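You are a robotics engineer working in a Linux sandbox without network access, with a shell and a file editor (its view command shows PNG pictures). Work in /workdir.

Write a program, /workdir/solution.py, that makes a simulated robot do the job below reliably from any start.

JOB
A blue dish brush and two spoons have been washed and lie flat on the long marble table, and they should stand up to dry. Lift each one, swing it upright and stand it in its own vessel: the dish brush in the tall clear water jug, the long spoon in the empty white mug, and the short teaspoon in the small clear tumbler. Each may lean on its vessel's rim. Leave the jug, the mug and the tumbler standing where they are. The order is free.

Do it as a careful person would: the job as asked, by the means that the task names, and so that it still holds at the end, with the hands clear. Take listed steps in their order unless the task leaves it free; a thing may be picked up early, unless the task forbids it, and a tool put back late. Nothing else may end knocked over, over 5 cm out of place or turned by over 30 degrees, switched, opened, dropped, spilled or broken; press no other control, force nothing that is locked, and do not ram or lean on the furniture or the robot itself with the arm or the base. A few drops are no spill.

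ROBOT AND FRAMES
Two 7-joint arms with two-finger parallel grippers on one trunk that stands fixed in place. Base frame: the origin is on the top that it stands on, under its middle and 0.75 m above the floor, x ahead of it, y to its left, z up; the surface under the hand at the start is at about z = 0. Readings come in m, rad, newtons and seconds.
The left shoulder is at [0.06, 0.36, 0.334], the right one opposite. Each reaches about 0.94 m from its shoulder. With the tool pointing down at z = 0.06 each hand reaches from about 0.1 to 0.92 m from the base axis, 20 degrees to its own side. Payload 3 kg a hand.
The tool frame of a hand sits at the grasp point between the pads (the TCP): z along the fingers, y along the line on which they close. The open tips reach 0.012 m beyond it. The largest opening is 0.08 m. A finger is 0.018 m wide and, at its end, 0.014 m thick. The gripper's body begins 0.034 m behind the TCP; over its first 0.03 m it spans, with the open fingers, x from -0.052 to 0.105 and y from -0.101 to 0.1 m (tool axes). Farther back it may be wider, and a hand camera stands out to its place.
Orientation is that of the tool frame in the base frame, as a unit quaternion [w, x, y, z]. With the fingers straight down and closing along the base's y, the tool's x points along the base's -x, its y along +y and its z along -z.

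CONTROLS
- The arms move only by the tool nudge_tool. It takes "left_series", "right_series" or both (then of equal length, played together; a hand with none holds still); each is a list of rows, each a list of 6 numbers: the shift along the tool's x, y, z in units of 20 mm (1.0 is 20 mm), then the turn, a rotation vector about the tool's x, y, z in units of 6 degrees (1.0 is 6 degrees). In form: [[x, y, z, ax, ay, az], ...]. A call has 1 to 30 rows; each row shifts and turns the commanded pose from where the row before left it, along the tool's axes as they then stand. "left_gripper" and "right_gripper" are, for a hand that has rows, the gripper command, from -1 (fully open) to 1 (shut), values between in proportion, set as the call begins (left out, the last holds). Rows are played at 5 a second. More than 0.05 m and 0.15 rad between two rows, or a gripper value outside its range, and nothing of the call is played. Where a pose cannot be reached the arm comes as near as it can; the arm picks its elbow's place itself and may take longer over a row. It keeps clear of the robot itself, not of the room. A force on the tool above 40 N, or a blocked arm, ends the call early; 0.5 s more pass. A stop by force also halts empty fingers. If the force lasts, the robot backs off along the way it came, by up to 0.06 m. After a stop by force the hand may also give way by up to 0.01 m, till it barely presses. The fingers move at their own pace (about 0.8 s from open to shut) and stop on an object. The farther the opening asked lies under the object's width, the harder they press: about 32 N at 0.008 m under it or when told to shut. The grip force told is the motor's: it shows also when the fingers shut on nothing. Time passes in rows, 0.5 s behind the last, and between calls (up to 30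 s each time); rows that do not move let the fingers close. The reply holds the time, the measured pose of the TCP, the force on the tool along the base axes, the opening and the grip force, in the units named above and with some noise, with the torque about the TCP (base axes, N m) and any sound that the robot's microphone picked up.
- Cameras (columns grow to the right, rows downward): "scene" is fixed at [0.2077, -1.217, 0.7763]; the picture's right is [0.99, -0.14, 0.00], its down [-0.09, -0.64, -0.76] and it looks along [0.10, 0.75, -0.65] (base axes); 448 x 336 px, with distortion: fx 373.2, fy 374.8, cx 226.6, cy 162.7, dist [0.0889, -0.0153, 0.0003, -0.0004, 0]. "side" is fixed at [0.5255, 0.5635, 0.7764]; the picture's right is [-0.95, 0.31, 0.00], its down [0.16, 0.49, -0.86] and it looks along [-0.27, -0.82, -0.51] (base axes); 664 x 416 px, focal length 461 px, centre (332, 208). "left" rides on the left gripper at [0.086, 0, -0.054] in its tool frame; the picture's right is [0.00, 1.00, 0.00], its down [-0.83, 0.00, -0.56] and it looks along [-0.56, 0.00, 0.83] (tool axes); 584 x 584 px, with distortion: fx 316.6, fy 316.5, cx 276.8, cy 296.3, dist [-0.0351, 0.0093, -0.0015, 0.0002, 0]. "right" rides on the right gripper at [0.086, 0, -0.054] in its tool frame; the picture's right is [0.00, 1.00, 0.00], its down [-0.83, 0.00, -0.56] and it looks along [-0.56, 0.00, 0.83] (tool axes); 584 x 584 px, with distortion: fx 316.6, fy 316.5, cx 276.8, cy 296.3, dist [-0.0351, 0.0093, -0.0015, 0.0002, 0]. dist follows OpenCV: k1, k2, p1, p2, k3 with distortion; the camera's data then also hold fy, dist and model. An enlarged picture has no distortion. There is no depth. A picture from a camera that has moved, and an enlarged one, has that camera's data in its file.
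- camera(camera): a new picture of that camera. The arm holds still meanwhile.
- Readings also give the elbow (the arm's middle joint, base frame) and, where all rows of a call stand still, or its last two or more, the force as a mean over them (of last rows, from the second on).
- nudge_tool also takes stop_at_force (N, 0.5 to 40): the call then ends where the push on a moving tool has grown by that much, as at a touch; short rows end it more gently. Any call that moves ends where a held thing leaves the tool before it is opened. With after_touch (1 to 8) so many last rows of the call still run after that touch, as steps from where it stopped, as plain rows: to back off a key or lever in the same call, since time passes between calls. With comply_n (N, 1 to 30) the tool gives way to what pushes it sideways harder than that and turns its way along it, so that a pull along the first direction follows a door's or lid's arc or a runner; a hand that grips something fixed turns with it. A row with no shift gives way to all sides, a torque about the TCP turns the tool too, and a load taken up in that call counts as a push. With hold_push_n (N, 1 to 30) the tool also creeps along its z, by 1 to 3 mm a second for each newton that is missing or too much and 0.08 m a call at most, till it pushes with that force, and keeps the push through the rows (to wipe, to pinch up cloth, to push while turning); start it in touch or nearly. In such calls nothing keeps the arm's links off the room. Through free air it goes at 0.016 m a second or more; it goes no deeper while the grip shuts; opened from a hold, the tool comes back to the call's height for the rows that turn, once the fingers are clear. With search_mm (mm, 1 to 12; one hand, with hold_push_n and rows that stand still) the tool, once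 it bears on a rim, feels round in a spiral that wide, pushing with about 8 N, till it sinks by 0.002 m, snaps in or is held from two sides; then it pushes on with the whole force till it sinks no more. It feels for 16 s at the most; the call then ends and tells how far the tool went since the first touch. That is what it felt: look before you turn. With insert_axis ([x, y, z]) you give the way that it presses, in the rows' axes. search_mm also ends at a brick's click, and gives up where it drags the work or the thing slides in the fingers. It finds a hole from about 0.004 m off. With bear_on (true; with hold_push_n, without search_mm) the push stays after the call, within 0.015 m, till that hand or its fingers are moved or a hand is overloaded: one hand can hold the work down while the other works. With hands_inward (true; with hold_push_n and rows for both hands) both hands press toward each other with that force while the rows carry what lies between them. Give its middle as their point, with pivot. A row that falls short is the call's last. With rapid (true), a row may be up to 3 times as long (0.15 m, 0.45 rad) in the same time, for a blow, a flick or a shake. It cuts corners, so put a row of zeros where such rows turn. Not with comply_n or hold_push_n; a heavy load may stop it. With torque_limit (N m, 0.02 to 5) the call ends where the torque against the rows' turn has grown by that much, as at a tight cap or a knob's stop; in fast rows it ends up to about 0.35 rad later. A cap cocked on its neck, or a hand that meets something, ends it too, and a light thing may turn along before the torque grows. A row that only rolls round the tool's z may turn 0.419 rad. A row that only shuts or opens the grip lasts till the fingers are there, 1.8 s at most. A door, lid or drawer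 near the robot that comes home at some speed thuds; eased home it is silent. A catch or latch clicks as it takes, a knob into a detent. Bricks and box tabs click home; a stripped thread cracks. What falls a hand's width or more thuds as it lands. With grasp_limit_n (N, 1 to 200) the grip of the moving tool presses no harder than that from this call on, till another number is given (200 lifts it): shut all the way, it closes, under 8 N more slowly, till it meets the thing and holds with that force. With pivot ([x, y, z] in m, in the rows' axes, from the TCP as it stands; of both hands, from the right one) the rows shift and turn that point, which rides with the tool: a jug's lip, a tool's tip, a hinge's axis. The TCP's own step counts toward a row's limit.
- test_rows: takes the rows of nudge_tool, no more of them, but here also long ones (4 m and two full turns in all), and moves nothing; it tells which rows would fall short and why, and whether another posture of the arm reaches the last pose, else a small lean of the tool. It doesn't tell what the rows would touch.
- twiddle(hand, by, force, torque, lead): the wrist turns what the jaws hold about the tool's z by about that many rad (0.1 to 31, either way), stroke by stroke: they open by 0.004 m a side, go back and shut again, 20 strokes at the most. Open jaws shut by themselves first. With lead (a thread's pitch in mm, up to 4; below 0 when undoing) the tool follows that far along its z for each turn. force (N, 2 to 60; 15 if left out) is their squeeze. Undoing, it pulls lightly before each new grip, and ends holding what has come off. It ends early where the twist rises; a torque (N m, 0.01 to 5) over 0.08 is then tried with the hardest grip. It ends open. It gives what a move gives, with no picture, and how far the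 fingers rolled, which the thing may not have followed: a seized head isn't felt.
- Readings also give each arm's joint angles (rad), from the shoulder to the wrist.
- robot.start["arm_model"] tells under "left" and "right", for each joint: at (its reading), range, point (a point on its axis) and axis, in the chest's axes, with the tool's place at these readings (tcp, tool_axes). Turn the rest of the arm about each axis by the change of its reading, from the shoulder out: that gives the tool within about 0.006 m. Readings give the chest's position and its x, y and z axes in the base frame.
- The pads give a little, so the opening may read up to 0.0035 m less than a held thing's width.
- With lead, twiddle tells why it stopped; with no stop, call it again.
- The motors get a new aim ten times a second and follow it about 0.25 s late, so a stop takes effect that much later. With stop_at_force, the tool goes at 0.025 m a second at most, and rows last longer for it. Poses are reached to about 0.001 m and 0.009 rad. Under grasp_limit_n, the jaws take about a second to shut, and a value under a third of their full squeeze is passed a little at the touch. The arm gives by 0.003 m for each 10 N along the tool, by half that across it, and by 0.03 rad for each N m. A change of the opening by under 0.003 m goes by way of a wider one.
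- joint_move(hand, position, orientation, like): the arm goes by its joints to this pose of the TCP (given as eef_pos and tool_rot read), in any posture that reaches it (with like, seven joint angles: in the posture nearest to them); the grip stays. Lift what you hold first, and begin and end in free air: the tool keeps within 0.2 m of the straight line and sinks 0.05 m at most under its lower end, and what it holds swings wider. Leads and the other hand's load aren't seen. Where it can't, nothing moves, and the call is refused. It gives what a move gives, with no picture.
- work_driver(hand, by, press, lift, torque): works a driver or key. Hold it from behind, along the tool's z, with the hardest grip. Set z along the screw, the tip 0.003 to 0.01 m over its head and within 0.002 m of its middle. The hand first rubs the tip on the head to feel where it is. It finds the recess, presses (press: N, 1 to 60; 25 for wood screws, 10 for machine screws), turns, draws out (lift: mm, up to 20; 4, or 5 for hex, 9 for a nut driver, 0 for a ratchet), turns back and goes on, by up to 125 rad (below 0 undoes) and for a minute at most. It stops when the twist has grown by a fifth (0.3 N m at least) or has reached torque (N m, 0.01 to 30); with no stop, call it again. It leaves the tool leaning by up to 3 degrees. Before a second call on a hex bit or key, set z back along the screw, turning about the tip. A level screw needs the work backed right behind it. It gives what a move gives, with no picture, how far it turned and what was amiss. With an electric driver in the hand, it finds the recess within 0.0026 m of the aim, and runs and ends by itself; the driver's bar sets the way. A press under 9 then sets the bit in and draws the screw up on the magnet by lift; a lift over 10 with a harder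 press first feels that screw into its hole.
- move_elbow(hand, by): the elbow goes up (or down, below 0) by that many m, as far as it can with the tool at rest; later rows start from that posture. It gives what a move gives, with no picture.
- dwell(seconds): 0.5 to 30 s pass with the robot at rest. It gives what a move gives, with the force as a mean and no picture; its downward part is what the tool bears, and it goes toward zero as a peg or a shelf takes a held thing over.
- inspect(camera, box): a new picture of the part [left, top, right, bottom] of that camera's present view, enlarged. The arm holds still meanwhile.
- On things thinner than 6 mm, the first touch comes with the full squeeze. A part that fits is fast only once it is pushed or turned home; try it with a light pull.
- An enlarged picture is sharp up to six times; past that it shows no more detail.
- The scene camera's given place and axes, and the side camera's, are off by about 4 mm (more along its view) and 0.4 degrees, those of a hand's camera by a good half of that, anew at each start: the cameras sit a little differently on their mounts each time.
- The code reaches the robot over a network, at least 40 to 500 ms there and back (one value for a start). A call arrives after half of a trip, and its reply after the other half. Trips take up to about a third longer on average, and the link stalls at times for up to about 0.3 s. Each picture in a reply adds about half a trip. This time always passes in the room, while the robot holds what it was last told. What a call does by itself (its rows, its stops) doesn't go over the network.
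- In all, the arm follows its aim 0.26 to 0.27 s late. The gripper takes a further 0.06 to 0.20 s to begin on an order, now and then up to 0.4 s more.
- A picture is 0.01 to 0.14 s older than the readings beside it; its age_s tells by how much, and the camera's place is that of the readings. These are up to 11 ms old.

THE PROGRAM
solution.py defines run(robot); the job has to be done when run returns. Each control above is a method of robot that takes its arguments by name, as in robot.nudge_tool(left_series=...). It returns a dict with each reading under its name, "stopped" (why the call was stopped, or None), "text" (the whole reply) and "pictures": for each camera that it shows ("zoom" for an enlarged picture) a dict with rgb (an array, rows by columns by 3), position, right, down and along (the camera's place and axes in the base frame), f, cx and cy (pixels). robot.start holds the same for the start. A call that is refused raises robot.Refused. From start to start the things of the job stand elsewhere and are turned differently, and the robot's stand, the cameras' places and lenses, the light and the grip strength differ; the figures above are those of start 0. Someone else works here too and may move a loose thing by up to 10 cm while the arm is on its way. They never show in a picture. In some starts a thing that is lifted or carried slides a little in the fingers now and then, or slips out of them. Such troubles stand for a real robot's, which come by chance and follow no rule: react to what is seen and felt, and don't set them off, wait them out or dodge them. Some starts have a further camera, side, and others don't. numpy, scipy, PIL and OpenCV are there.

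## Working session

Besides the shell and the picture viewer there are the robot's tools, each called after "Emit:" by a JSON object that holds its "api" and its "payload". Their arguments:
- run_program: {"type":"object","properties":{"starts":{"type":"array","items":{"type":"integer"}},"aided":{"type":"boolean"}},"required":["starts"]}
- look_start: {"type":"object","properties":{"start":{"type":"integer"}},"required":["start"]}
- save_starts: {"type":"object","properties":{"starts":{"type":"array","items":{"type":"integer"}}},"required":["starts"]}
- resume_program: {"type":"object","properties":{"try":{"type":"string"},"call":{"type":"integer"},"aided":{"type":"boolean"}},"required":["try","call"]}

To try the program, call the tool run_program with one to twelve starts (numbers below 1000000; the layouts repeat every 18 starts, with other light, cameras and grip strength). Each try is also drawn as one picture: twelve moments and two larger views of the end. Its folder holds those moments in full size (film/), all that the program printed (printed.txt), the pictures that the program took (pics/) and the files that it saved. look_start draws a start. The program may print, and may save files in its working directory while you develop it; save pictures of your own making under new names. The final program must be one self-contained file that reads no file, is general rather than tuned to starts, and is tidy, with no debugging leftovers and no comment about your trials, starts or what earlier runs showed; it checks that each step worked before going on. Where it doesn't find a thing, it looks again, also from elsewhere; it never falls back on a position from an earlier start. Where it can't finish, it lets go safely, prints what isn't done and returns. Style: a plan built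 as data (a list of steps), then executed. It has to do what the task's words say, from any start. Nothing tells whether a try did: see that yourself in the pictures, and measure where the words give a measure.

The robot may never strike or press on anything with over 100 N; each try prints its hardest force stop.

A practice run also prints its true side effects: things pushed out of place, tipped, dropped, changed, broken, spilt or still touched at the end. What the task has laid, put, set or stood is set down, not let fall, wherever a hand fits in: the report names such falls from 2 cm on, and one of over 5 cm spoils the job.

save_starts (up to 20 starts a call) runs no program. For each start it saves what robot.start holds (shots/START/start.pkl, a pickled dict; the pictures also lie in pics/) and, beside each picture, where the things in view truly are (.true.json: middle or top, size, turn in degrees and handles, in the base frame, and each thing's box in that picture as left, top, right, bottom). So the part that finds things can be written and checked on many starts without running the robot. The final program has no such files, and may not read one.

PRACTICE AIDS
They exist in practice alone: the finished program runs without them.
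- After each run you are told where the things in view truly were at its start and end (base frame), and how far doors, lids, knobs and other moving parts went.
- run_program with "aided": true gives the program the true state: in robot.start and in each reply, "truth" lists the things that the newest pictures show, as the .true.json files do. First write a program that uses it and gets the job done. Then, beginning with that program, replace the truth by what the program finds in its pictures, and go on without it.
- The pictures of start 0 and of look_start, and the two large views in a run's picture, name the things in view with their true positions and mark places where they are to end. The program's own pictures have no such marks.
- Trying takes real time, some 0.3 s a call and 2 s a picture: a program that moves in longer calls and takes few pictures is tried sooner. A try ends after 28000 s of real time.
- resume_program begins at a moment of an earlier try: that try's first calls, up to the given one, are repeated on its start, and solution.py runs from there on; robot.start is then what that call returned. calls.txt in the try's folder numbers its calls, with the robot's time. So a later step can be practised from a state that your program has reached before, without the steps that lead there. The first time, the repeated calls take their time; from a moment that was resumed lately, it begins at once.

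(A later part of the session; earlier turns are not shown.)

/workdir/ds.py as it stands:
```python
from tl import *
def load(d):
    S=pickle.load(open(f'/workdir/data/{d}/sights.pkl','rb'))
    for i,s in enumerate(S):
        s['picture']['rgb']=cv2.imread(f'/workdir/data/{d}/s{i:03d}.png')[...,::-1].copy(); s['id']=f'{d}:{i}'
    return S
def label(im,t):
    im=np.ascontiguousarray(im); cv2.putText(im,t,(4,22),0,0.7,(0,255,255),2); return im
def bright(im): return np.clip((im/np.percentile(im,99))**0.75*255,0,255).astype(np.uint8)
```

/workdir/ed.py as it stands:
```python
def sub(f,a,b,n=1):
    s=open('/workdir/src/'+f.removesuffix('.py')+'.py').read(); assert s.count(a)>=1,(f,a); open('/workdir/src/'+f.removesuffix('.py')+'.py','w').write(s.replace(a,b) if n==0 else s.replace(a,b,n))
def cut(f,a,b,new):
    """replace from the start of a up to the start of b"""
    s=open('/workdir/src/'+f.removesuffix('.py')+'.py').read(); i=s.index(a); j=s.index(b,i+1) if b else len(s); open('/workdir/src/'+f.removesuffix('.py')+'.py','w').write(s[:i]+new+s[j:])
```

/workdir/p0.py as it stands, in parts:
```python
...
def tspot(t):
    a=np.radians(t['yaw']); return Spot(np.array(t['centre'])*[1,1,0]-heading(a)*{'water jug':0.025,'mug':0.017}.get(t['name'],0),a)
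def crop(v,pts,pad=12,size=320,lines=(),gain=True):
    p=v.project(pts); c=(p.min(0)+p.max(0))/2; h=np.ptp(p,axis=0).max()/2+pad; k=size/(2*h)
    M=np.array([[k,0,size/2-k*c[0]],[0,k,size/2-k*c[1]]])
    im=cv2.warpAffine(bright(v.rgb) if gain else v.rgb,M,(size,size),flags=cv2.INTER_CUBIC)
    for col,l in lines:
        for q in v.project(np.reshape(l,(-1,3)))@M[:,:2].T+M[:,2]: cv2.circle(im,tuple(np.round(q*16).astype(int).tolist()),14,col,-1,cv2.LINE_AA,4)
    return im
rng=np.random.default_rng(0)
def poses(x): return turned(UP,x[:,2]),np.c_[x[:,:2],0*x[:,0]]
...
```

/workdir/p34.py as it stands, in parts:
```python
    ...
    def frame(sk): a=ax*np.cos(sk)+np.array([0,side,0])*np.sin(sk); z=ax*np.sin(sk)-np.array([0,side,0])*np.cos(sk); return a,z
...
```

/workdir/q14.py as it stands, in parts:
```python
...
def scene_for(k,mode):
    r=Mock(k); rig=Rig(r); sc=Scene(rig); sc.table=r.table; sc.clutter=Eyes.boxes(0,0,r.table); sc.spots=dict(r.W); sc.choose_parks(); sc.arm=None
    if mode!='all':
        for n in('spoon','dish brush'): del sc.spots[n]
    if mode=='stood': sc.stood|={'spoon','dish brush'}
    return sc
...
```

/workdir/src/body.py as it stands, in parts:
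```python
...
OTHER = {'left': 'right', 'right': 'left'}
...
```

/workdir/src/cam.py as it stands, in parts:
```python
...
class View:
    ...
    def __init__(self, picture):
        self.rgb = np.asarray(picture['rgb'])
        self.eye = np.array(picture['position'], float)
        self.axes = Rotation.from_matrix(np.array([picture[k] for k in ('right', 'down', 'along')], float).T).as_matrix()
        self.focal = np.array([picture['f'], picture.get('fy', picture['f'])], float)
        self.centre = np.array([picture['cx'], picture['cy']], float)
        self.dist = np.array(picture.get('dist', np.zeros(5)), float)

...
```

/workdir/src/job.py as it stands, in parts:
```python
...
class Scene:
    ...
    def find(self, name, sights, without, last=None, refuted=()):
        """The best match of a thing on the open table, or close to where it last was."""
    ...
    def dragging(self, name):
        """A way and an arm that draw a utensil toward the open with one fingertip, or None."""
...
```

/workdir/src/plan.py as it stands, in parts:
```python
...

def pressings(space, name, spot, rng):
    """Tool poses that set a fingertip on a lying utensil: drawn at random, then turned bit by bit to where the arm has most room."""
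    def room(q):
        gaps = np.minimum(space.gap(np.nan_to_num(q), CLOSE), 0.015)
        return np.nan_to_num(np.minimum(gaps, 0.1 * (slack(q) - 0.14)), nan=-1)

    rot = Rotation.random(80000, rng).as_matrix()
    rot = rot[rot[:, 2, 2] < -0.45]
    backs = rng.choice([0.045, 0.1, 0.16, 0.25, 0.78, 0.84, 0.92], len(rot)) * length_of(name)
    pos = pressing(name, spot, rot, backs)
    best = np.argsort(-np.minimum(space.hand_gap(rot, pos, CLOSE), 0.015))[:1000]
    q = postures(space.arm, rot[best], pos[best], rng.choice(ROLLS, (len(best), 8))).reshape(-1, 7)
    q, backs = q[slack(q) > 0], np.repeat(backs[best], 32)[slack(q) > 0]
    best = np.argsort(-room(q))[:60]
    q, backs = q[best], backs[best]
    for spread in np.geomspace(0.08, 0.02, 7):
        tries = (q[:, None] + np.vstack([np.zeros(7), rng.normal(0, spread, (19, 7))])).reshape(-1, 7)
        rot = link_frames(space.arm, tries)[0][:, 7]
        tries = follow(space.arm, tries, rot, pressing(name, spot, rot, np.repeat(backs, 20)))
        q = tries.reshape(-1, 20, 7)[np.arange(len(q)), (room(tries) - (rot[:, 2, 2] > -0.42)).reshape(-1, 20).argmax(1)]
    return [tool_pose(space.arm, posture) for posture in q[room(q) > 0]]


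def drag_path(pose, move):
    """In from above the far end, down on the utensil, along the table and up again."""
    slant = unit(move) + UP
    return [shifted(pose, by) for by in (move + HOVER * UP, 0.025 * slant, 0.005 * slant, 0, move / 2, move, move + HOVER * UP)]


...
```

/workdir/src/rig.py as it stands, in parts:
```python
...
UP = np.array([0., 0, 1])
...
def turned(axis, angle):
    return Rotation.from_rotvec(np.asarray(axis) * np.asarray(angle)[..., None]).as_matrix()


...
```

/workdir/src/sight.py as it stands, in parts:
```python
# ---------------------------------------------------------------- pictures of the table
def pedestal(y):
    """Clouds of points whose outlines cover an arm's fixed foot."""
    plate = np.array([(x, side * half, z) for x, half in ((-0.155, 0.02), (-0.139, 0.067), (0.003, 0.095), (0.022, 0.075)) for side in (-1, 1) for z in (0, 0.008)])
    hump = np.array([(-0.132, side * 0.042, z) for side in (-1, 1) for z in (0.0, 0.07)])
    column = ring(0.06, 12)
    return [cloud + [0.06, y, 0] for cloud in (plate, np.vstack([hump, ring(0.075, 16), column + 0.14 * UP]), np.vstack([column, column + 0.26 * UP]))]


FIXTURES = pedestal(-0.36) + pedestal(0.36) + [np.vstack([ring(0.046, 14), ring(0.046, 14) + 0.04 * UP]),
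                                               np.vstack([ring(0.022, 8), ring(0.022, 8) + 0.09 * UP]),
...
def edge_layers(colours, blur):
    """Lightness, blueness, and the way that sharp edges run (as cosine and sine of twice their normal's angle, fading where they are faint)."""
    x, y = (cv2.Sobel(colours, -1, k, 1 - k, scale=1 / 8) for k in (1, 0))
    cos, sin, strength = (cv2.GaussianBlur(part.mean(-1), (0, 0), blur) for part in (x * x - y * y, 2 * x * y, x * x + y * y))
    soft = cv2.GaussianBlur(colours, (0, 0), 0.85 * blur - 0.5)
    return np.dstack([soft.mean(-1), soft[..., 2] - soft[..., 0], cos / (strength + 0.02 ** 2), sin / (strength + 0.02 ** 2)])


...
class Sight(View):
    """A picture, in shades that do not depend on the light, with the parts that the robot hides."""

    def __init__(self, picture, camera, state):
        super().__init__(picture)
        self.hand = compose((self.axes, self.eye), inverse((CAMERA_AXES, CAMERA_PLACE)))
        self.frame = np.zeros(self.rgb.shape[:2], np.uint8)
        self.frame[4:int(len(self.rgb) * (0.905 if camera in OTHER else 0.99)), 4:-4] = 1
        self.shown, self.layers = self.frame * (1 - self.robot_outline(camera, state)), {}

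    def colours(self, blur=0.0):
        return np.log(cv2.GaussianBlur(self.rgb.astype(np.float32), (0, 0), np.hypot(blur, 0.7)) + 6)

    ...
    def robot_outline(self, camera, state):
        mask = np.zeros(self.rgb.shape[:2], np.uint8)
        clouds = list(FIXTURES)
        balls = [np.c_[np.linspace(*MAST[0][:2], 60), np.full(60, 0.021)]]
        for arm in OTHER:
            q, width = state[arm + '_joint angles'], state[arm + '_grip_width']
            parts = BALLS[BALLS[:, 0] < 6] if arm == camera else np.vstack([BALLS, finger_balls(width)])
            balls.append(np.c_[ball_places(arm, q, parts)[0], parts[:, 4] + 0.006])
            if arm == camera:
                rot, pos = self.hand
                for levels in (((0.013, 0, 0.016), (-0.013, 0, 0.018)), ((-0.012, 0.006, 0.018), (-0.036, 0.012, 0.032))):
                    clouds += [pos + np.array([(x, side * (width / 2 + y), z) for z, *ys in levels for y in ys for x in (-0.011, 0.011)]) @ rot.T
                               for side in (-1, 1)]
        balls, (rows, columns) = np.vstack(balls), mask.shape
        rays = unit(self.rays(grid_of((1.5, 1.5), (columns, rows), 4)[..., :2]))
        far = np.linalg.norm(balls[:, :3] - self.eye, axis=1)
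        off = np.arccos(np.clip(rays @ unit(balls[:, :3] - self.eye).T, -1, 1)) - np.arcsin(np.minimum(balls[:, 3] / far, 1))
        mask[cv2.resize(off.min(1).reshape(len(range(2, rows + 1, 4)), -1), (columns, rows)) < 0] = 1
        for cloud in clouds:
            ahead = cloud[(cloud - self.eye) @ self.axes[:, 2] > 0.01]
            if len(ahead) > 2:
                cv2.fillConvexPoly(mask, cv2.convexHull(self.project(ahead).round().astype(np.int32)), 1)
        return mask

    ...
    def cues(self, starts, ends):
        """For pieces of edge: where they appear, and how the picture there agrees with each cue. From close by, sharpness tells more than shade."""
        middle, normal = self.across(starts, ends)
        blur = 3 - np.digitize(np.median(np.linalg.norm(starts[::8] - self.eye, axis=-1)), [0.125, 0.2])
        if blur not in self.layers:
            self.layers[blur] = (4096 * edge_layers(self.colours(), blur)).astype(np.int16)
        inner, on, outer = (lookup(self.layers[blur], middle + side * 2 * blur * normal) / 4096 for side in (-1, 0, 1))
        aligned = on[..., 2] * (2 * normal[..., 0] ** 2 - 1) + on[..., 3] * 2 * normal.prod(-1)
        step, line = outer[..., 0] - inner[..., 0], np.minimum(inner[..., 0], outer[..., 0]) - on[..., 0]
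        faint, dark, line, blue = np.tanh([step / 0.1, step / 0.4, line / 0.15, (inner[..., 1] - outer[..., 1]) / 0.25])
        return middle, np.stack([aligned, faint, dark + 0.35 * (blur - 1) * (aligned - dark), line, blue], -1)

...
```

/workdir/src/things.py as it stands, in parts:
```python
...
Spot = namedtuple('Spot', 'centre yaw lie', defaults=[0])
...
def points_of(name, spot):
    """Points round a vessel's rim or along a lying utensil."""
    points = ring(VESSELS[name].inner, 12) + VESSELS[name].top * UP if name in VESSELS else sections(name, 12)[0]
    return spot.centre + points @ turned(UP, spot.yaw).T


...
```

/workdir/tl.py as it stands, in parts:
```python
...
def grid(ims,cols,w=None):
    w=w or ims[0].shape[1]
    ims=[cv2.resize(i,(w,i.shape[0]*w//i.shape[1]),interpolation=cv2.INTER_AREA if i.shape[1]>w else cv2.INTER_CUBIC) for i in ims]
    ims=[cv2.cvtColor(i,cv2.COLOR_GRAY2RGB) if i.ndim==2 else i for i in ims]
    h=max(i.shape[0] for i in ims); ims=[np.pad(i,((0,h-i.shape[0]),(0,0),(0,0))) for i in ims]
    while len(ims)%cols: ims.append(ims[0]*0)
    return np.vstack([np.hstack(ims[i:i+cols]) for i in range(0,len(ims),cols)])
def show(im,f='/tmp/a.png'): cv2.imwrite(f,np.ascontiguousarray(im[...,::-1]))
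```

View /tmp/a.png

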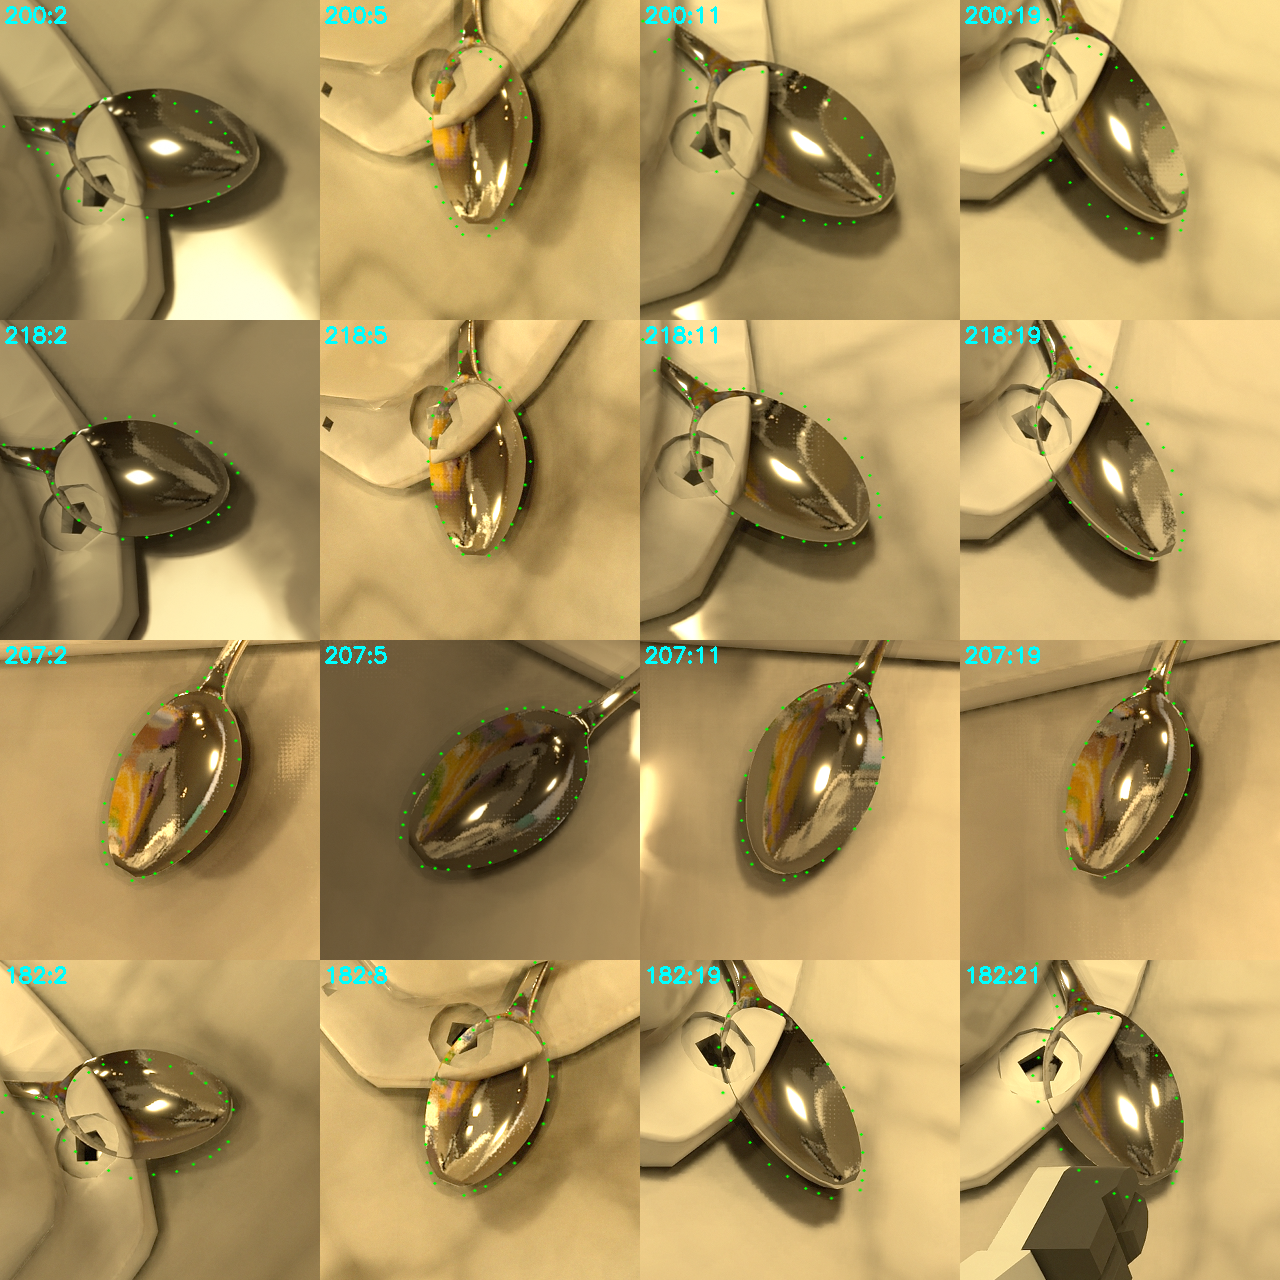

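```bash
cd /workdir; export OMP_NUM_THREADS=1; python3 - <<'E'
from ed import *
sub('sight',"""        self.frame[4:int(len(self.rgb) * (0.905 if camera in OTHER else 0.99)), 4:-4] = 1
""","""        self.frame[4:-4, 4:-4] = 1
        if camera in OTHER:
            self.frame[max(int(self.centre[1] + 0.734 * self.focal[1]), 0):] = 0
""")
sub('sight',"np.median(np.linalg.norm(starts[::8] - self.eye, axis=-1)), [0.125, 0.2])","np.median(np.linalg.norm(starts[::8] - self.eye, axis=-1)) / self.focal[0], [0.0004, 0.00063])")
E
cat > q17.py <<'E'
from p0 import *
free=lambda p:np.ones(p.shape[:-1],bool)
def perr(name,f,sp,k):
    i=1 if k==1 else 9
    return 1000*((points_of(name,f)[i]-points_of(name,sp)[i])@turned(UP,sp.yaw))[:2],(np.degrees(f.yaw-sp.yaw)+180)%360-180
def sights(d):
    S=[s for s in load(d) if s['n']>0]; T=S[-1]['truth']
    return [Sight(s['picture'],s['camera'],s['state']) for s in S],T
if __name__=='__main__':
  for st in sys.argv[1:]:
    k=int(st)%18; V,T=sights('034_'+st); sp=tspot(T['teaspoon']); print(st,k)
    for group in ((0,1,2),(3,4,5),(6,7,8),(9,10,11),(12,13,14),(17,18,19),(20,21),(15,16)):
        name='spoon' if group[0]==15 else 'teaspoon'; sp=tspot(T[name]); out=[]
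        a=rng.normal(0,0.2) if k==2 and name=='teaspoon' else 0; p=points_of(name,sp)[9]*[1,1,0]; last=Spot(p+turned(UP,a)@(sp.centre-p)+rng.normal(0,0.003,3)*[1,1,0],sp.yaw+a)
        for i in group:
            f=find(name,[V[i]],last.centre[:2]-.03,last.centre[:2]+.03,free,rng,last); e,y=perr(name,f.spot,sp,k)
            out.append('q%.2f v%.2f e%3.0f %3.0f y%4.0f%s'%(f.quality,f.view,*e,y,'L' if f.spot.lie else ' '))
        print('  %2d'%group[0],' | '.join(out),flush=True)
E
(python3 q17.py 200 218 207 163 > /tmp/o1.txt &); python3 q17.py 182 146 117 181 > /tmp/o2.txt; sleep 5; cat /tmp/o1.txt /tmp/o2.txt
```

```text
200 2
   0 q0.88 v0.43 e  8   1 y   1  | q0.77 v0.70 e 13   4 y -21  | q0.77 v0.43 e  4   3 y   3 
   3 q0.69 v0.38 e-102  24 y 174  | q0.49 v0.38 e -5   3 y  -4  | q0.62 v0.37 e -2   0 y  -0 
   6 q0.76 v0.34 e  7 -10 y  20  | q0.71 v0.35 e  9  -9 y   8  | q0.72 v0.35 e  9  -8 y   2 
   9 q0.89 v0.49 e  8   1 y -12  | q0.78 v0.49 e  9   1 y -14  | q0.81 v0.44 e  1   3 y   7 
  12 q0.81 v0.47 e 10  -6 y   8  | q0.83 v0.48 e 10  -5 y   1  | q0.85 v0.48 e 10  -5 y   4 
  17 q0.75 v0.42 e  2 -10 y  13  | q0.60 v0.42 e  3  -8 y   9  | q0.54 v0.41 e -5   1 y  17 
  20 q0.54 v0.33 e -6   1 y  -6  | q0.51 v0.33 e -6   2 y  -7 
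  15 q0.71 v1.24 e 10  -3 y   0  | q0.89 v1.25 e 10  -3 y   0 
218 2
   0 q0.99 v0.39 e  5  -2 y  -7  | q0.96 v0.39 e  5  -3 y  -1  | q0.94 v0.39 e  6  -3 y  -6 
   3 q0.61 v0.46 e-89  35 y 166  | q0.53 v0.37 e  1  -1 y   4  | q0.60 v0.38 e  0   2 y -10 
   6 q0.64 v0.34 e  5   0 y  18  | q0.75 v0.35 e  8   3 y  -1  | q0.57 v0.35 e  5   1 y  12 
   9 q0.92 v0.44 e  2  -4 y   2  | q0.87 v0.44 e  5  -5 y  -0  | q0.81 v0.39 e -2  -1 y   4 
  12 q0.89 v0.42 e  4   2 y   4  | q0.92 v0.42 e  5   2 y   5  | q0.87 v0.42 e  4   2 y   5 
  17 q0.67 v0.35 e  4  -4 y -16  | q0.70 v0.41 e  8  -4 y -21  | q0.45 v0.40 e  1   1 y -15 
  20 q0.51 v0.18 e  1  -2 y   7  | q0.53 v0.18 e  1  -2 y   7 
  15 q0.77 v1.25 e -3  -1 y  -1  | q0.86 v1.26 e -2  -0 y  -1 
207 9
   0 q0.46 v0.78 e  0   3 y   4  | q0.63 v0.82 e  0   0 y   0  | q0.84 v0.82 e -0   0 y   0 
   3 q0.80 v0.90 e  0   1 y  -2  | q0.74 v0.90 e  1   1 y   0  | q0.79 v0.90 e -1   1 y  -1 
   6 q0.69 v0.65 e  1   2 y  -4  | q0.75 v0.65 e -1   0 y  -0  | q0.75 v0.65 e -2   0 y  -0 
   9 q0.98 v0.85 e  2  -0 y   1  | q0.90 v0.85 e  1  -0 y   1  | q0.96 v0.85 e -2   0 y  -0 
  12 q1.00 v0.81 e  3  -1 y  -2  | q0.85 v0.81 e  2  -1 y  -1  | q0.92 v0.76 e -0  -1 y   1 
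  17 q0.45 v0.80 e -0  -0 y  -0  | q0.74 v0.85 e  1  -0 y  -2  | q0.87 v0.85 e  0  -0 y   1 
  20 q0.74 v0.85 e  1   0 y   0  | q0.81 v0.85 e  1   1 y  -0 
  15 q0.99 v1.33 e -3   2 y   1  | q1.03 v1.33 e -3   2 y   1 
163 1
   0 q0.75 v0.42 e  2   1 y  -0  | q0.66 v0.46 e -2   2 y  -1  | q0.72 v0.46 e -2   2 y  -1 
   3 q1.12 v0.51 e -0  -0 y   1  | q1.07 v0.51 e -1   0 y  -0  | q1.09 v0.51 e -2   0 y   1 
   6 q0.60 v0.50 e -1   1 y  -1  | q0.73 v0.50 e -1   2 y  -2  | q0.82 v0.47 e -1   2 y  -0 
   9 q1.10 v0.52 e -1   2 y  -0  | q1.04 v0.52 e -2   2 y  -1  | q1.07 v0.51 e -1   2 y  -1 
  12 q1.03 v0.46 e -4   1 y  -1  | q0.98 v0.46 e -3   1 y   1  | q1.02 v0.46 e -4   1 y   0 
  17 q0.75 v0.49 e -1   1 y  -1  | q0.78 v0.49 e -2   1 y   1  | q0.80 v0.54 e -1   1 y  -2 
  20 q0.75 v0.54 e -2   1 y  -2  | q0.80 v0.54 e -2   1 y  -1 
  15 q1.15 v1.11 e -2   0 y  -0  | q1.12 v1.11 e -1  -0 y  -0 
182 2
   0 q0.68 v0.35 e  4  -0 y   3  | q0.58 v0.35 e  3   2 y   3  | q0.58 v0.35 e -0   3 y   5 
   3 q0.59 v0.44 e  3   4 y  -7  | q0.58 v0.44 e  4   3 y  -2  | q0.51 v0.44 e  3   3 y  -2 
   6 q0.44 v0.34 e -2   3 y   5  | q0.57 v0.31 e -1  -2 y   2  | q0.63 v0.31 e -1  -0 y  -2 
   9 q0.43 v0.54 e  5  12 y  -3  | q0.50 v0.44 e  3   5 y  -4  | q0.68 v0.44 e -1   5 y  -4 
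  12 q1.01 v0.43 e  8   1 y   3  | q0.86 v0.49 e  9   2 y  -3  | q0.83 v0.49 e  8   0 y   3 
  17 q0.87 v0.41 e  4  -4 y  -9  | q0.73 v0.41 e  5  -4 y -10  | q0.58 v0.41 e  4  -5 y  -6 
  20 q0.67 v0.26 e 19 -17 y -34  | q0.58 v0.23 e -2   3 y  -8 
  15 q0.94 v1.25 e  0   2 y   1  | q0.96 v1.26 e  0   1 y   1 
146 2
   0 q0.53 v0.38 e  2  -1 y  16  | q0.53 v0.38 e  4  -0 y   9  | q0.46 v0.34 e -1  -4 y  10 
   3 q0.98 v0.44 e  2   1 y  -2  | q0.97 v0.44 e  1   1 y   4  | q0.93 v0.44 e  2   0 y  -3 
   6 q0.93 v0.35 e  8  -5 y  -0  | q0.87 v0.35 e  8  -5 y  -0  | q0.85 v0.35 e  8  -4 y  -3 
   9 q0.99 v0.44 e  6  -5 y   0  | q0.73 v0.44 e  1  -4 y  17  | q0.71 v0.44 e  0  -4 y  15 
  12 q0.93 v0.38 e  4  -2 y   2  | q0.93 v0.38 e  5  -2 y   1  | q0.90 v0.38 e  5  -2 y  -3 
  17 q0.84 v0.45 e  9  -2 y -20  | q0.77 v0.40 e  2   2 y  -2  | q0.73 v0.40 e  1   3 y  -1 
  20 q0.70 v0.51 e 13  -1 y -25  | q0.61 v0.28 e -1   2 y  -7 
  15 q1.06 v1.17 e  0   2 y   1  | q1.09 v1.17 e  0   2 y   0 
117 9
   0 q0.49 v0.68 e  0   4 y   1  | q0.63 v0.68 e  1  -2 y   0  | q0.74 v0.67 e  2  -2 y   0 
   3 q0.45 v0.90 e  2   5 y   4  | q0.59 v0.90 e  1  -2 y   0  | q0.74 v0.90 e  2  -2 y   0 
   6 q0.42 v0.75 e  4   0 y  -3  | q0.63 v0.71 e  1   1 y   2  | q0.61 v0.75 e  4  -0 y   1 
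   9 q0.26 v0.52 e -7  -6 y  -0  | q0.53 v0.83 e  1  -0 y   4  | q0.71 v0.84 e  4  -1 y  -1 
  12 q0.40 v0.72 e -0   2 y   1  | q0.70 v0.77 e  4  -2 y   1  | q0.72 v0.77 e  3  -1 y   1 
  17 q0.51 v0.85 e  5   1 y   8  | q0.66 v0.85 e  1  -2 y  -1  | q0.82 v0.85 e  2  -1 y   0 
  20 q0.54 v0.80 e  3  -1 y   2  | q0.63 v0.85 e  3  -1 y   1 
  15 q1.00 v1.19 e  0  -2 y  -0  | q0.95 v1.19 e  0  -2 y  -0 
181 1
   0 q0.53 v0.44 e  4  -6 y   2  | q0.58 v0.46 e -1  -3 y  -2  | q0.71 v0.44 e -3  -3 y   0 
   3 q0.94 v0.54 e  1   0 y  -3  | q0.93 v0.54 e  3  -0 y  -1  | q0.98 v0.54 e  2   0 y  -1 
   6 q1.02 v0.47 e  1  -0 y   0  | q0.92 v0.47 e  1  -0 y   0  | q1.02 v0.47 e  0   1 y  -1 
   9 q0.72 v0.49 e  1  -2 y   2  | q0.88 v0.49 e  2  -3 y   2  | q0.83 v0.54 e  2  -3 y  -0 
  12 q0.72 v0.52 e  2  -1 y   0  | q0.81 v0.50 e  4  -2 y   0  | q0.73 v0.53 e  1  -3 y  -0 
  17 q0.77 v0.49 e  0  -3 y   7  | q0.78 v0.49 e  0  -3 y   3  | q0.82 v0.54 e  0  -3 y  -1 
  20 q0.69 v0.39 e  1  -5 y   0  | q0.81 v0.54 e  2  -3 y  -1 
  15 q1.15 v1.21 e  2  -5 y  -1  | q1.15 v1.21 e  2  -5 y  -0 
```

```bash
cd /workdir; export OMP_NUM_THREADS=1; cat > q18.py <<'E'
from q17 import *
ims=[]
for d,ks in (('034_200',(8,14)),('034_218',(2,19)),('034_146',(8,2)),('034_182',(14,19))):
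    V,T=sights(d); sp=tspot(T['teaspoon'])
    for i in ks:
        v=V[i]; P=points_of('teaspoon',sp)[8:]; ims.append(crop(v,P,pad=110))
        c=v.colours(); h=c-cv2.GaussianBlur(c,(0,0),2.0)
        x,y=(cv2.Sobel(h,-1,k,1-k,scale=1/8) for k in (1,0)); co,si,st=(cv2.GaussianBlur(p.mean(-1),(0,0),3) for p in (x*x-y*y,2*x*y,x*x+y*y))
        print(d,i,np.sqrt(np.percentile(st,[10,50,90])).round(4), v.focal[0]/np.linalg.norm(v.eye-P[0])/1000)
        m=np.hypot(co,si)/(st+2*np.median(st)); a=np.arctan2(si,co)
        v.rgb=cv2.cvtColor(np.dstack([(a/np.pi*90+90),0*a+200,m*255]).astype(np.uint8),cv2.COLOR_HSV2RGB); ims.append(crop(v,P,pad=110,gain=False))
show(grid(ims,4))
E
python3 q18.py
```

```text
034_200 8 [0.003 0.005 0.025] 5.635969336945142
034_200 14 [0.002 0.004 0.033] 5.466246078298647
034_218 2 [0.002 0.004 0.04 ] 6.22806501468669
034_218 19 [0.003 0.003 0.041] 6.717647343632797
034_146 8 [0.003 0.003 0.032] 5.618164021648903
034_146 2 [0.004 0.006 0.04 ] 5.880090384618522
034_182 14 [0.002 0.004 0.042] 6.231998574005682
034_182 19 [0.003 0.003 0.046] 6.708977756227773
```

View /tmp/a.png

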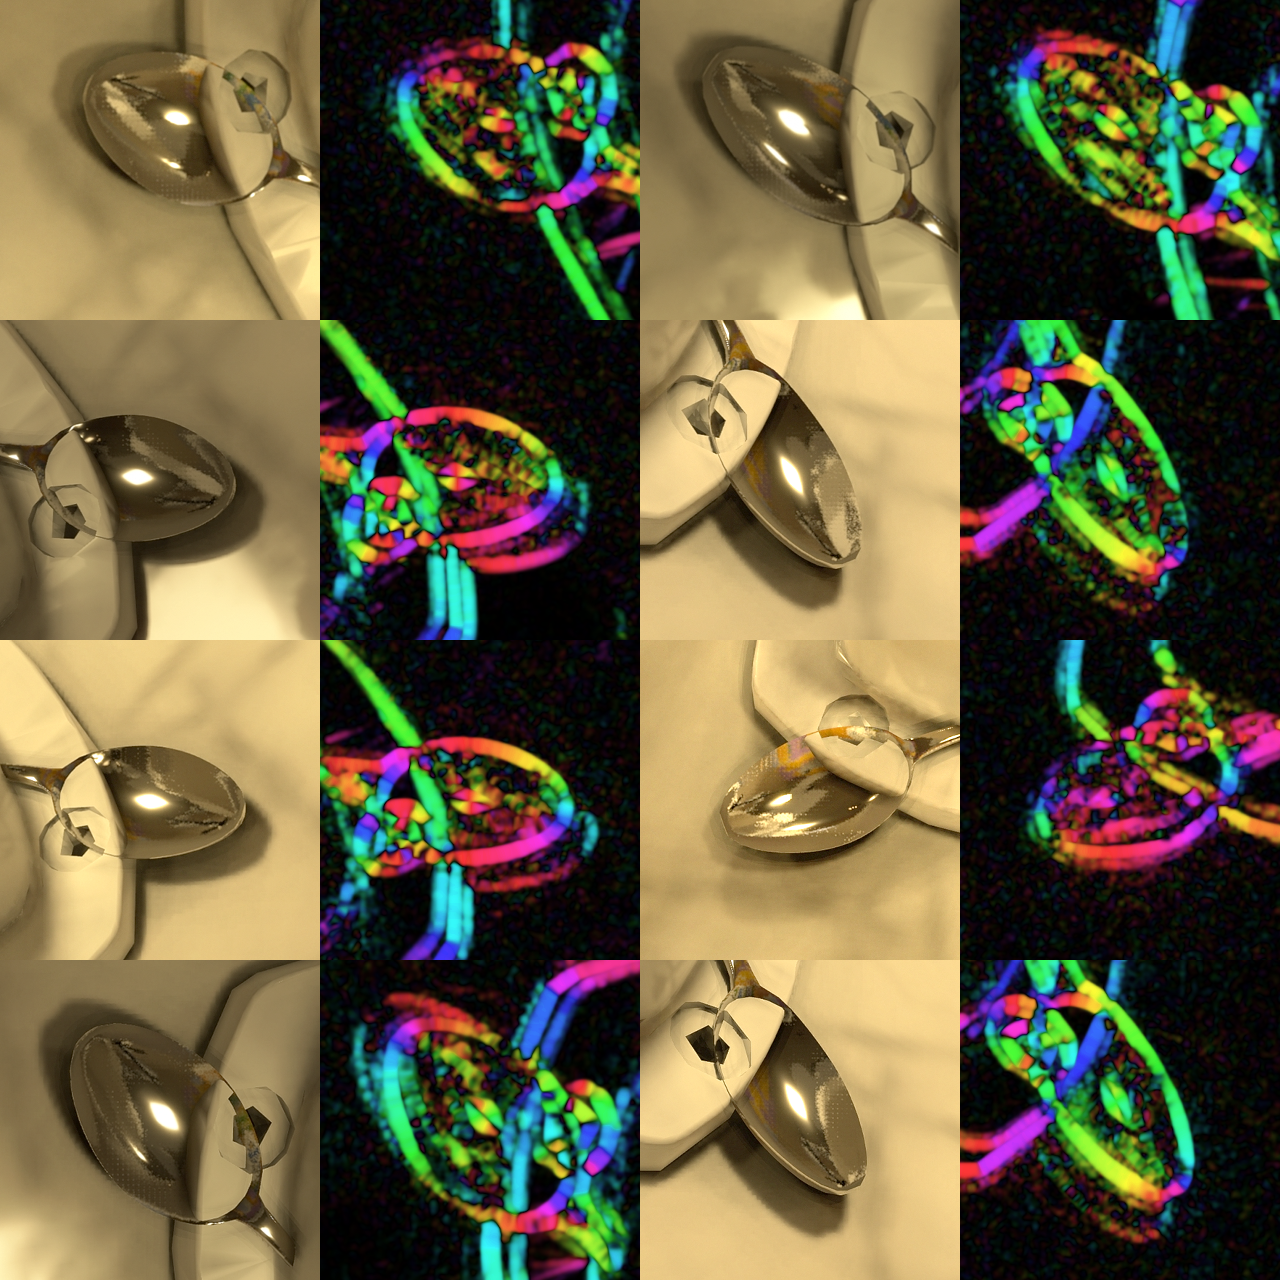

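```bash
cd /workdir; export OMP_NUM_THREADS=1; python3 - <<'E'
from ed import *
sub('sight','''def pedestal(y):
    """Clouds of points whose outlines cover an arm's fixed foot."""
    plate = np.array([(x, side * half, z) for x, half in ((-0.155, 0.02), (-0.139, 0.067), (0.003, 0.095), (0.022, 0.075)) for side in (-1, 1) for z in (0, 0.008)])
''','''def pedestal(y):
    """Clouds of points whose outlines cover an arm's fixed foot above its plate."""
''')
sub('sight','for cloud in (plate, np.vstack','for cloud in (np.vstack')
sub('sight','FIXTURES = pedestal','''PLATES = [np.array([(x, y + side * half, z) for x, half in ((-0.095, 0.02), (-0.079, 0.067), (0.063, 0.095), (0.082, 0.075))
                    for side in (-1, 1) for z in (0, 0.008)]) for y in (-0.36, 0.36)]
FIXTURES = pedestal''')
sub('sight',"clouds = list(FIXTURES)","clouds = FIXTURES + PLATES * (not self.enlarged)")
sub('sight',"""    def __init__(self, picture, camera, state):
        super().__init__(picture)
""","""    def __init__(self, picture, camera, state):
        super().__init__(picture)
        self.enlarged = camera in OTHER and self.focal[0] > 500
""")
sub('sight','''    x, y = (cv2.Sobel(colours, -1, k, 1 - k, scale=1 / 8) for k in (1, 0))
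    cos, sin, strength = (cv2.GaussianBlur(part.mean(-1), (0, 0), blur) for part in (x * x - y * y, 2 * x * y, x * x + y * y))
    soft = cv2.GaussianBlur(colours, (0, 0), 0.85 * blur - 0.5)
    return np.dstack([soft.mean(-1), soft[..., 2] - soft[..., 0], cos / (strength + 0.02 ** 2), sin / (strength + 0.02 ** 2)])
''','''    detail, faint = (colours, 0.02) if blur < 4 else (colours - cv2.GaussianBlur(colours, (0, 0), 2), FAINT)
    x, y = (cv2.Sobel(detail, -1, k, 1 - k, scale=1 / 8) for k in (1, 0))
    cos, sin, strength = (cv2.GaussianBlur(part.mean(-1), (0, 0), blur) for part in (x * x - y * y, 2 * x * y, x * x + y * y + faint ** 2))
    soft = cv2.GaussianBlur(colours, (0, 0), 0.85 * blur - 0.5)
    return np.dstack([soft.mean(-1), soft[..., 2] - soft[..., 0], cos / strength, sin / strength])
FAINT=0.007
''')
sub('sight',"blur = 3 - np.digitize(np.median(np.linalg.norm(starts[::8] - self.eye, axis=-1)) / self.focal[0], [0.0004, 0.00063])",
"blur = 1 + np.digitize(self.focal[0] / np.median(np.linalg.norm(starts[::8] - self.eye, axis=-1)), [1580, 2530]) + self.enlarged")
E
(python3 q17.py 200 218 207 163 > /tmp/o1.txt &); python3 q17.py 182 146 117 181 > /tmp/o2.txt; sleep 5; cat /tmp/o1.txt /tmp/o2.txt | cut -c1-5,35-
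```

```text
200 2
   0  q0.77 v0.78 e  4   3 y   0  | q0.96 v0.78 e  4   4 y   0 
   3 | q0.53 v0.67 e -0   1 y  -1  | q0.66 v0.57 e -1   1 y  -2 
   6  q0.62 v0.42 e  1  -8 y  -3  | q0.00 v0.10 e-81  25 y-165 
   9  q0.86 v0.90 e  1   4 y   1  | q0.92 v0.90 e  1   4 y   0 
  12  q0.73 v0.77 e  6  -5 y   3  | q0.53 v0.88 e  6  -4 y -12 
  17  q0.62 v0.77 e -3   5 y   0  | q0.85 v0.73 e -4   4 y   1 
  20  q0.80 v0.70 e -0  -2 y   3 
  15  q0.98 v1.25 e  7  -0 y  -1 
218 2
   0  q0.80 v0.77 e -1   0 y  -3  | q0.96 v0.73 e -1  -0 y  -3 
   3  q0.53 v0.72 e  3  -1 y   2  | q0.74 v0.52 e -2  -1 y  -2 
   6  q0.56 v0.53 e  2   1 y  15  | q0.75 v0.65 e  1   2 y  -2 
   9  q0.86 v0.90 e -1   0 y  -1  | q0.93 v0.85 e -2   0 y   1 
  12  q0.78 v0.87 e  1   3 y  -0  | q0.90 v0.87 e  1   3 y   0 
  17  q0.69 v0.79 e  1  -1 y   1  | q0.83 v0.80 e -0   1 y   1 
  20  q0.78 v0.64 e -0   1 y   3 
  15  q0.99 v1.26 e -2   1 y  -1 
207 9
   0  q0.71 v0.92 e  0   0 y   0  | q0.86 v0.87 e -0   1 y  -1 
   3  q0.71 v1.01 e -2   1 y   1  | q0.84 v0.96 e -1   1 y  -2 
   6  q0.79 v0.77 e -2   1 y   1  | q0.77 v0.73 e -2  -0 y  -2 
   9  q0.89 v1.01 e -0   0 y   3  | q1.03 v0.96 e -2   1 y   1 
  12  q0.83 v0.90 e -2   0 y   2  | q0.92 v0.85 e -1  -1 y   0 
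  17  q0.89 v1.01 e -0  -0 y   0  | q1.02 v0.96 e  0  -1 y   1 
  20  q0.76 v0.90 e -0   1 y   1 
  15  q1.10 v1.33 e -3   2 y   1 
163 1
   0  q0.60 v1.24 e  2   3 y  -1  | q0.68 v0.54 e  1   2 y  -2 
   3  q0.79 v1.16 e -1   1 y  -1  | q0.89 v0.65 e  0  -0 y  -0 
   6  q0.65 v1.24 e  0   2 y  -0  | q0.77 v0.61 e -1   3 y  -1 
   9  q0.80 v1.13 e -2   2 y  -0  | q0.86 v0.76 e -4   2 y   0 
  12  q0.64 v1.25 e -1   1 y  -1  | q0.81 v0.63 e -2   1 y   0 
  17  q0.62 v1.06 e -1   1 y  -1  | q0.69 v0.64 e -0   1 y  -1 
  20  q0.68 v0.64 e  0   1 y  -0 
  15  q1.15 v1.11 e -1   1 y  -0 
182 2
   0  q0.70 v0.68 e  0   4 y   2  | q0.75 v0.68 e -1   5 y  -0 
   3  q0.65 v0.85 e  2  -1 y  -6  | q0.75 v0.85 e  1  -1 y  -7 
   6  q0.60 v0.65 e  0  -0 y  -0  | q0.53 v0.65 e -2  -0 y -10 
   9  q0.76 v0.90 e -2   3 y  -1  | q0.85 v0.90 e -2   4 y  -1 
  12  q0.75 v0.84 e  4   0 y   3  | q0.84 v0.84 e  3  -0 y   1 
  17  q0.79 v0.74 e -2   3 y   5  | q1.04 v0.77 e -2   3 y  -1 
  20  q0.99 v0.80 e -2   3 y   1 
  15  q1.06 v1.25 e  0   1 y   0 
146 2
   0  q0.55 v0.60 e  0  -1 y  -2  | q0.10 v0.12 e-24 -24 y -62 
   3  q0.95 v0.44 e  2   1 y   1  | q1.04 v0.90 e  3  -1 y  -0 
   6  q0.77 v0.68 e  2   0 y  -0  | q0.90 v0.68 e  1   0 y   1 
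   9  q0.91 v0.90 e  2   0 y   1  | q0.00 v0.10 e-92 -25 y-134 
  12  q0.86 v0.77 e  1   2 y  -0  | q0.94 v0.77 e  1   2 y  -1 
  17  q0.85 v0.78 e  2   1 y   2  | q0.62 v0.61 e -0  -4 y  13 
  20  q0.57 v0.75 e  1   1 y  -7 
  15  q1.15 v1.17 e  1   1 y   0 
117 9
   0  q0.63 v0.79 e  1  -2 y  -0  | q0.80 v0.75 e  2  -2 y   0 
   3  q0.66 v1.01 e  3  -2 y  -0  | q0.78 v0.96 e  3  -2 y  -0 
   6  q0.74 v0.83 e  1  -1 y   0  | q0.76 v0.83 e  3  -1 y   1 
   9  q0.60 v0.99 e  1  -0 y   2  | q0.75 v0.94 e  3  -0 y   0 
  12  q0.77 v0.86 e  2  -2 y  -0  | q0.84 v0.86 e  3  -1 y   0 
  17  q0.79 v1.01 e  2  -2 y  -0  | q0.93 v0.96 e  3  -2 y   1 
  20  q0.66 v0.96 e  1  -2 y   0 
  15  q1.03 v1.19 e  0  -0 y   1 
181 1
   0  q0.58 v1.17 e -0  -3 y  -1  | q0.66 v0.52 e -3  -3 y   0 
   3  q0.72 v1.14 e  2   0 y  -1  | q0.86 v0.70 e  2   1 y  -1 
   6  q0.65 v1.11 e  2   0 y  -0  | q0.82 v0.56 e  1   0 y   1 
   9  q0.67 v1.50 e  3  -1 y  -0  | q0.81 v0.59 e  3  -3 y  -2 
  12  q0.58 v1.45 e  3  -3 y  -1  | q0.62 v0.58 e  4  -3 y  -2 
  17  q0.64 v1.01 e  1  -4 y  -0  | q0.72 v0.59 e  2  -3 y  -1 
  20  q0.79 v0.59 e  2  -3 y  -1 
  15  q1.02 v1.20 e  2  -5 y   0 
```

```bash
cd /workdir; export OMP_NUM_THREADS=1; cat > q19.py <<'E'
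from q14 import *
name='teaspoon'
text=open('src/plan.py').read(); i=text.index('def pressings'); j=text.index('def drag_path')
for mode in ('all','stood'):
  for share in (0.84,0.88,0.92):
    exec(text[i:j].replace('[0.045, 0.1, 0.16, 0.25, 0.78, 0.84, 0.92]','[%f]'%share).replace('    return [tool','    print("  best room",np.sort(room(q))[-3:].round(4))\n    return [tool'),G)
    sc=scene_for(2,mode); sc.arms=['left']; d=sc.dragging(name)
    print(mode,share,d and (d[1],round(d[0].cost,1),d[0].poses[3][1],d[0].poses[3][0][:,2],d[0].poses[3][0][:,1],d[0].poses[-2][1]-d[0].poses[3][1]),flush=True)
E
python3 q19.py
```

```text
  best room [-0.001 -0.001 -0.001]
all 0.84 None
  best room [0.002 0.002 0.002]
all 0.88 None
  best room [0.004 0.004 0.004]
all 0.92 ('left', np.float64(8.2), array([-0.142,  0.411,  0.046]), array([-0.15 , -0.876, -0.458]), array([-0.848, -0.124,  0.515]), array([0.061, 0.148, 0.   ]))
  best room [-0.001 -0.001 -0.001]
stood 0.84 None
  best room [0.002 0.002 0.002]
stood 0.88 None
  best room [0.004 0.004 0.005]
stood 0.92 ('left', np.float64(8.2), array([-0.142,  0.411,  0.047]), array([-0.145, -0.88 , -0.453]), array([-0.844, -0.129,  0.52 ]), array([0.061, 0.148, 0.   ]))
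```

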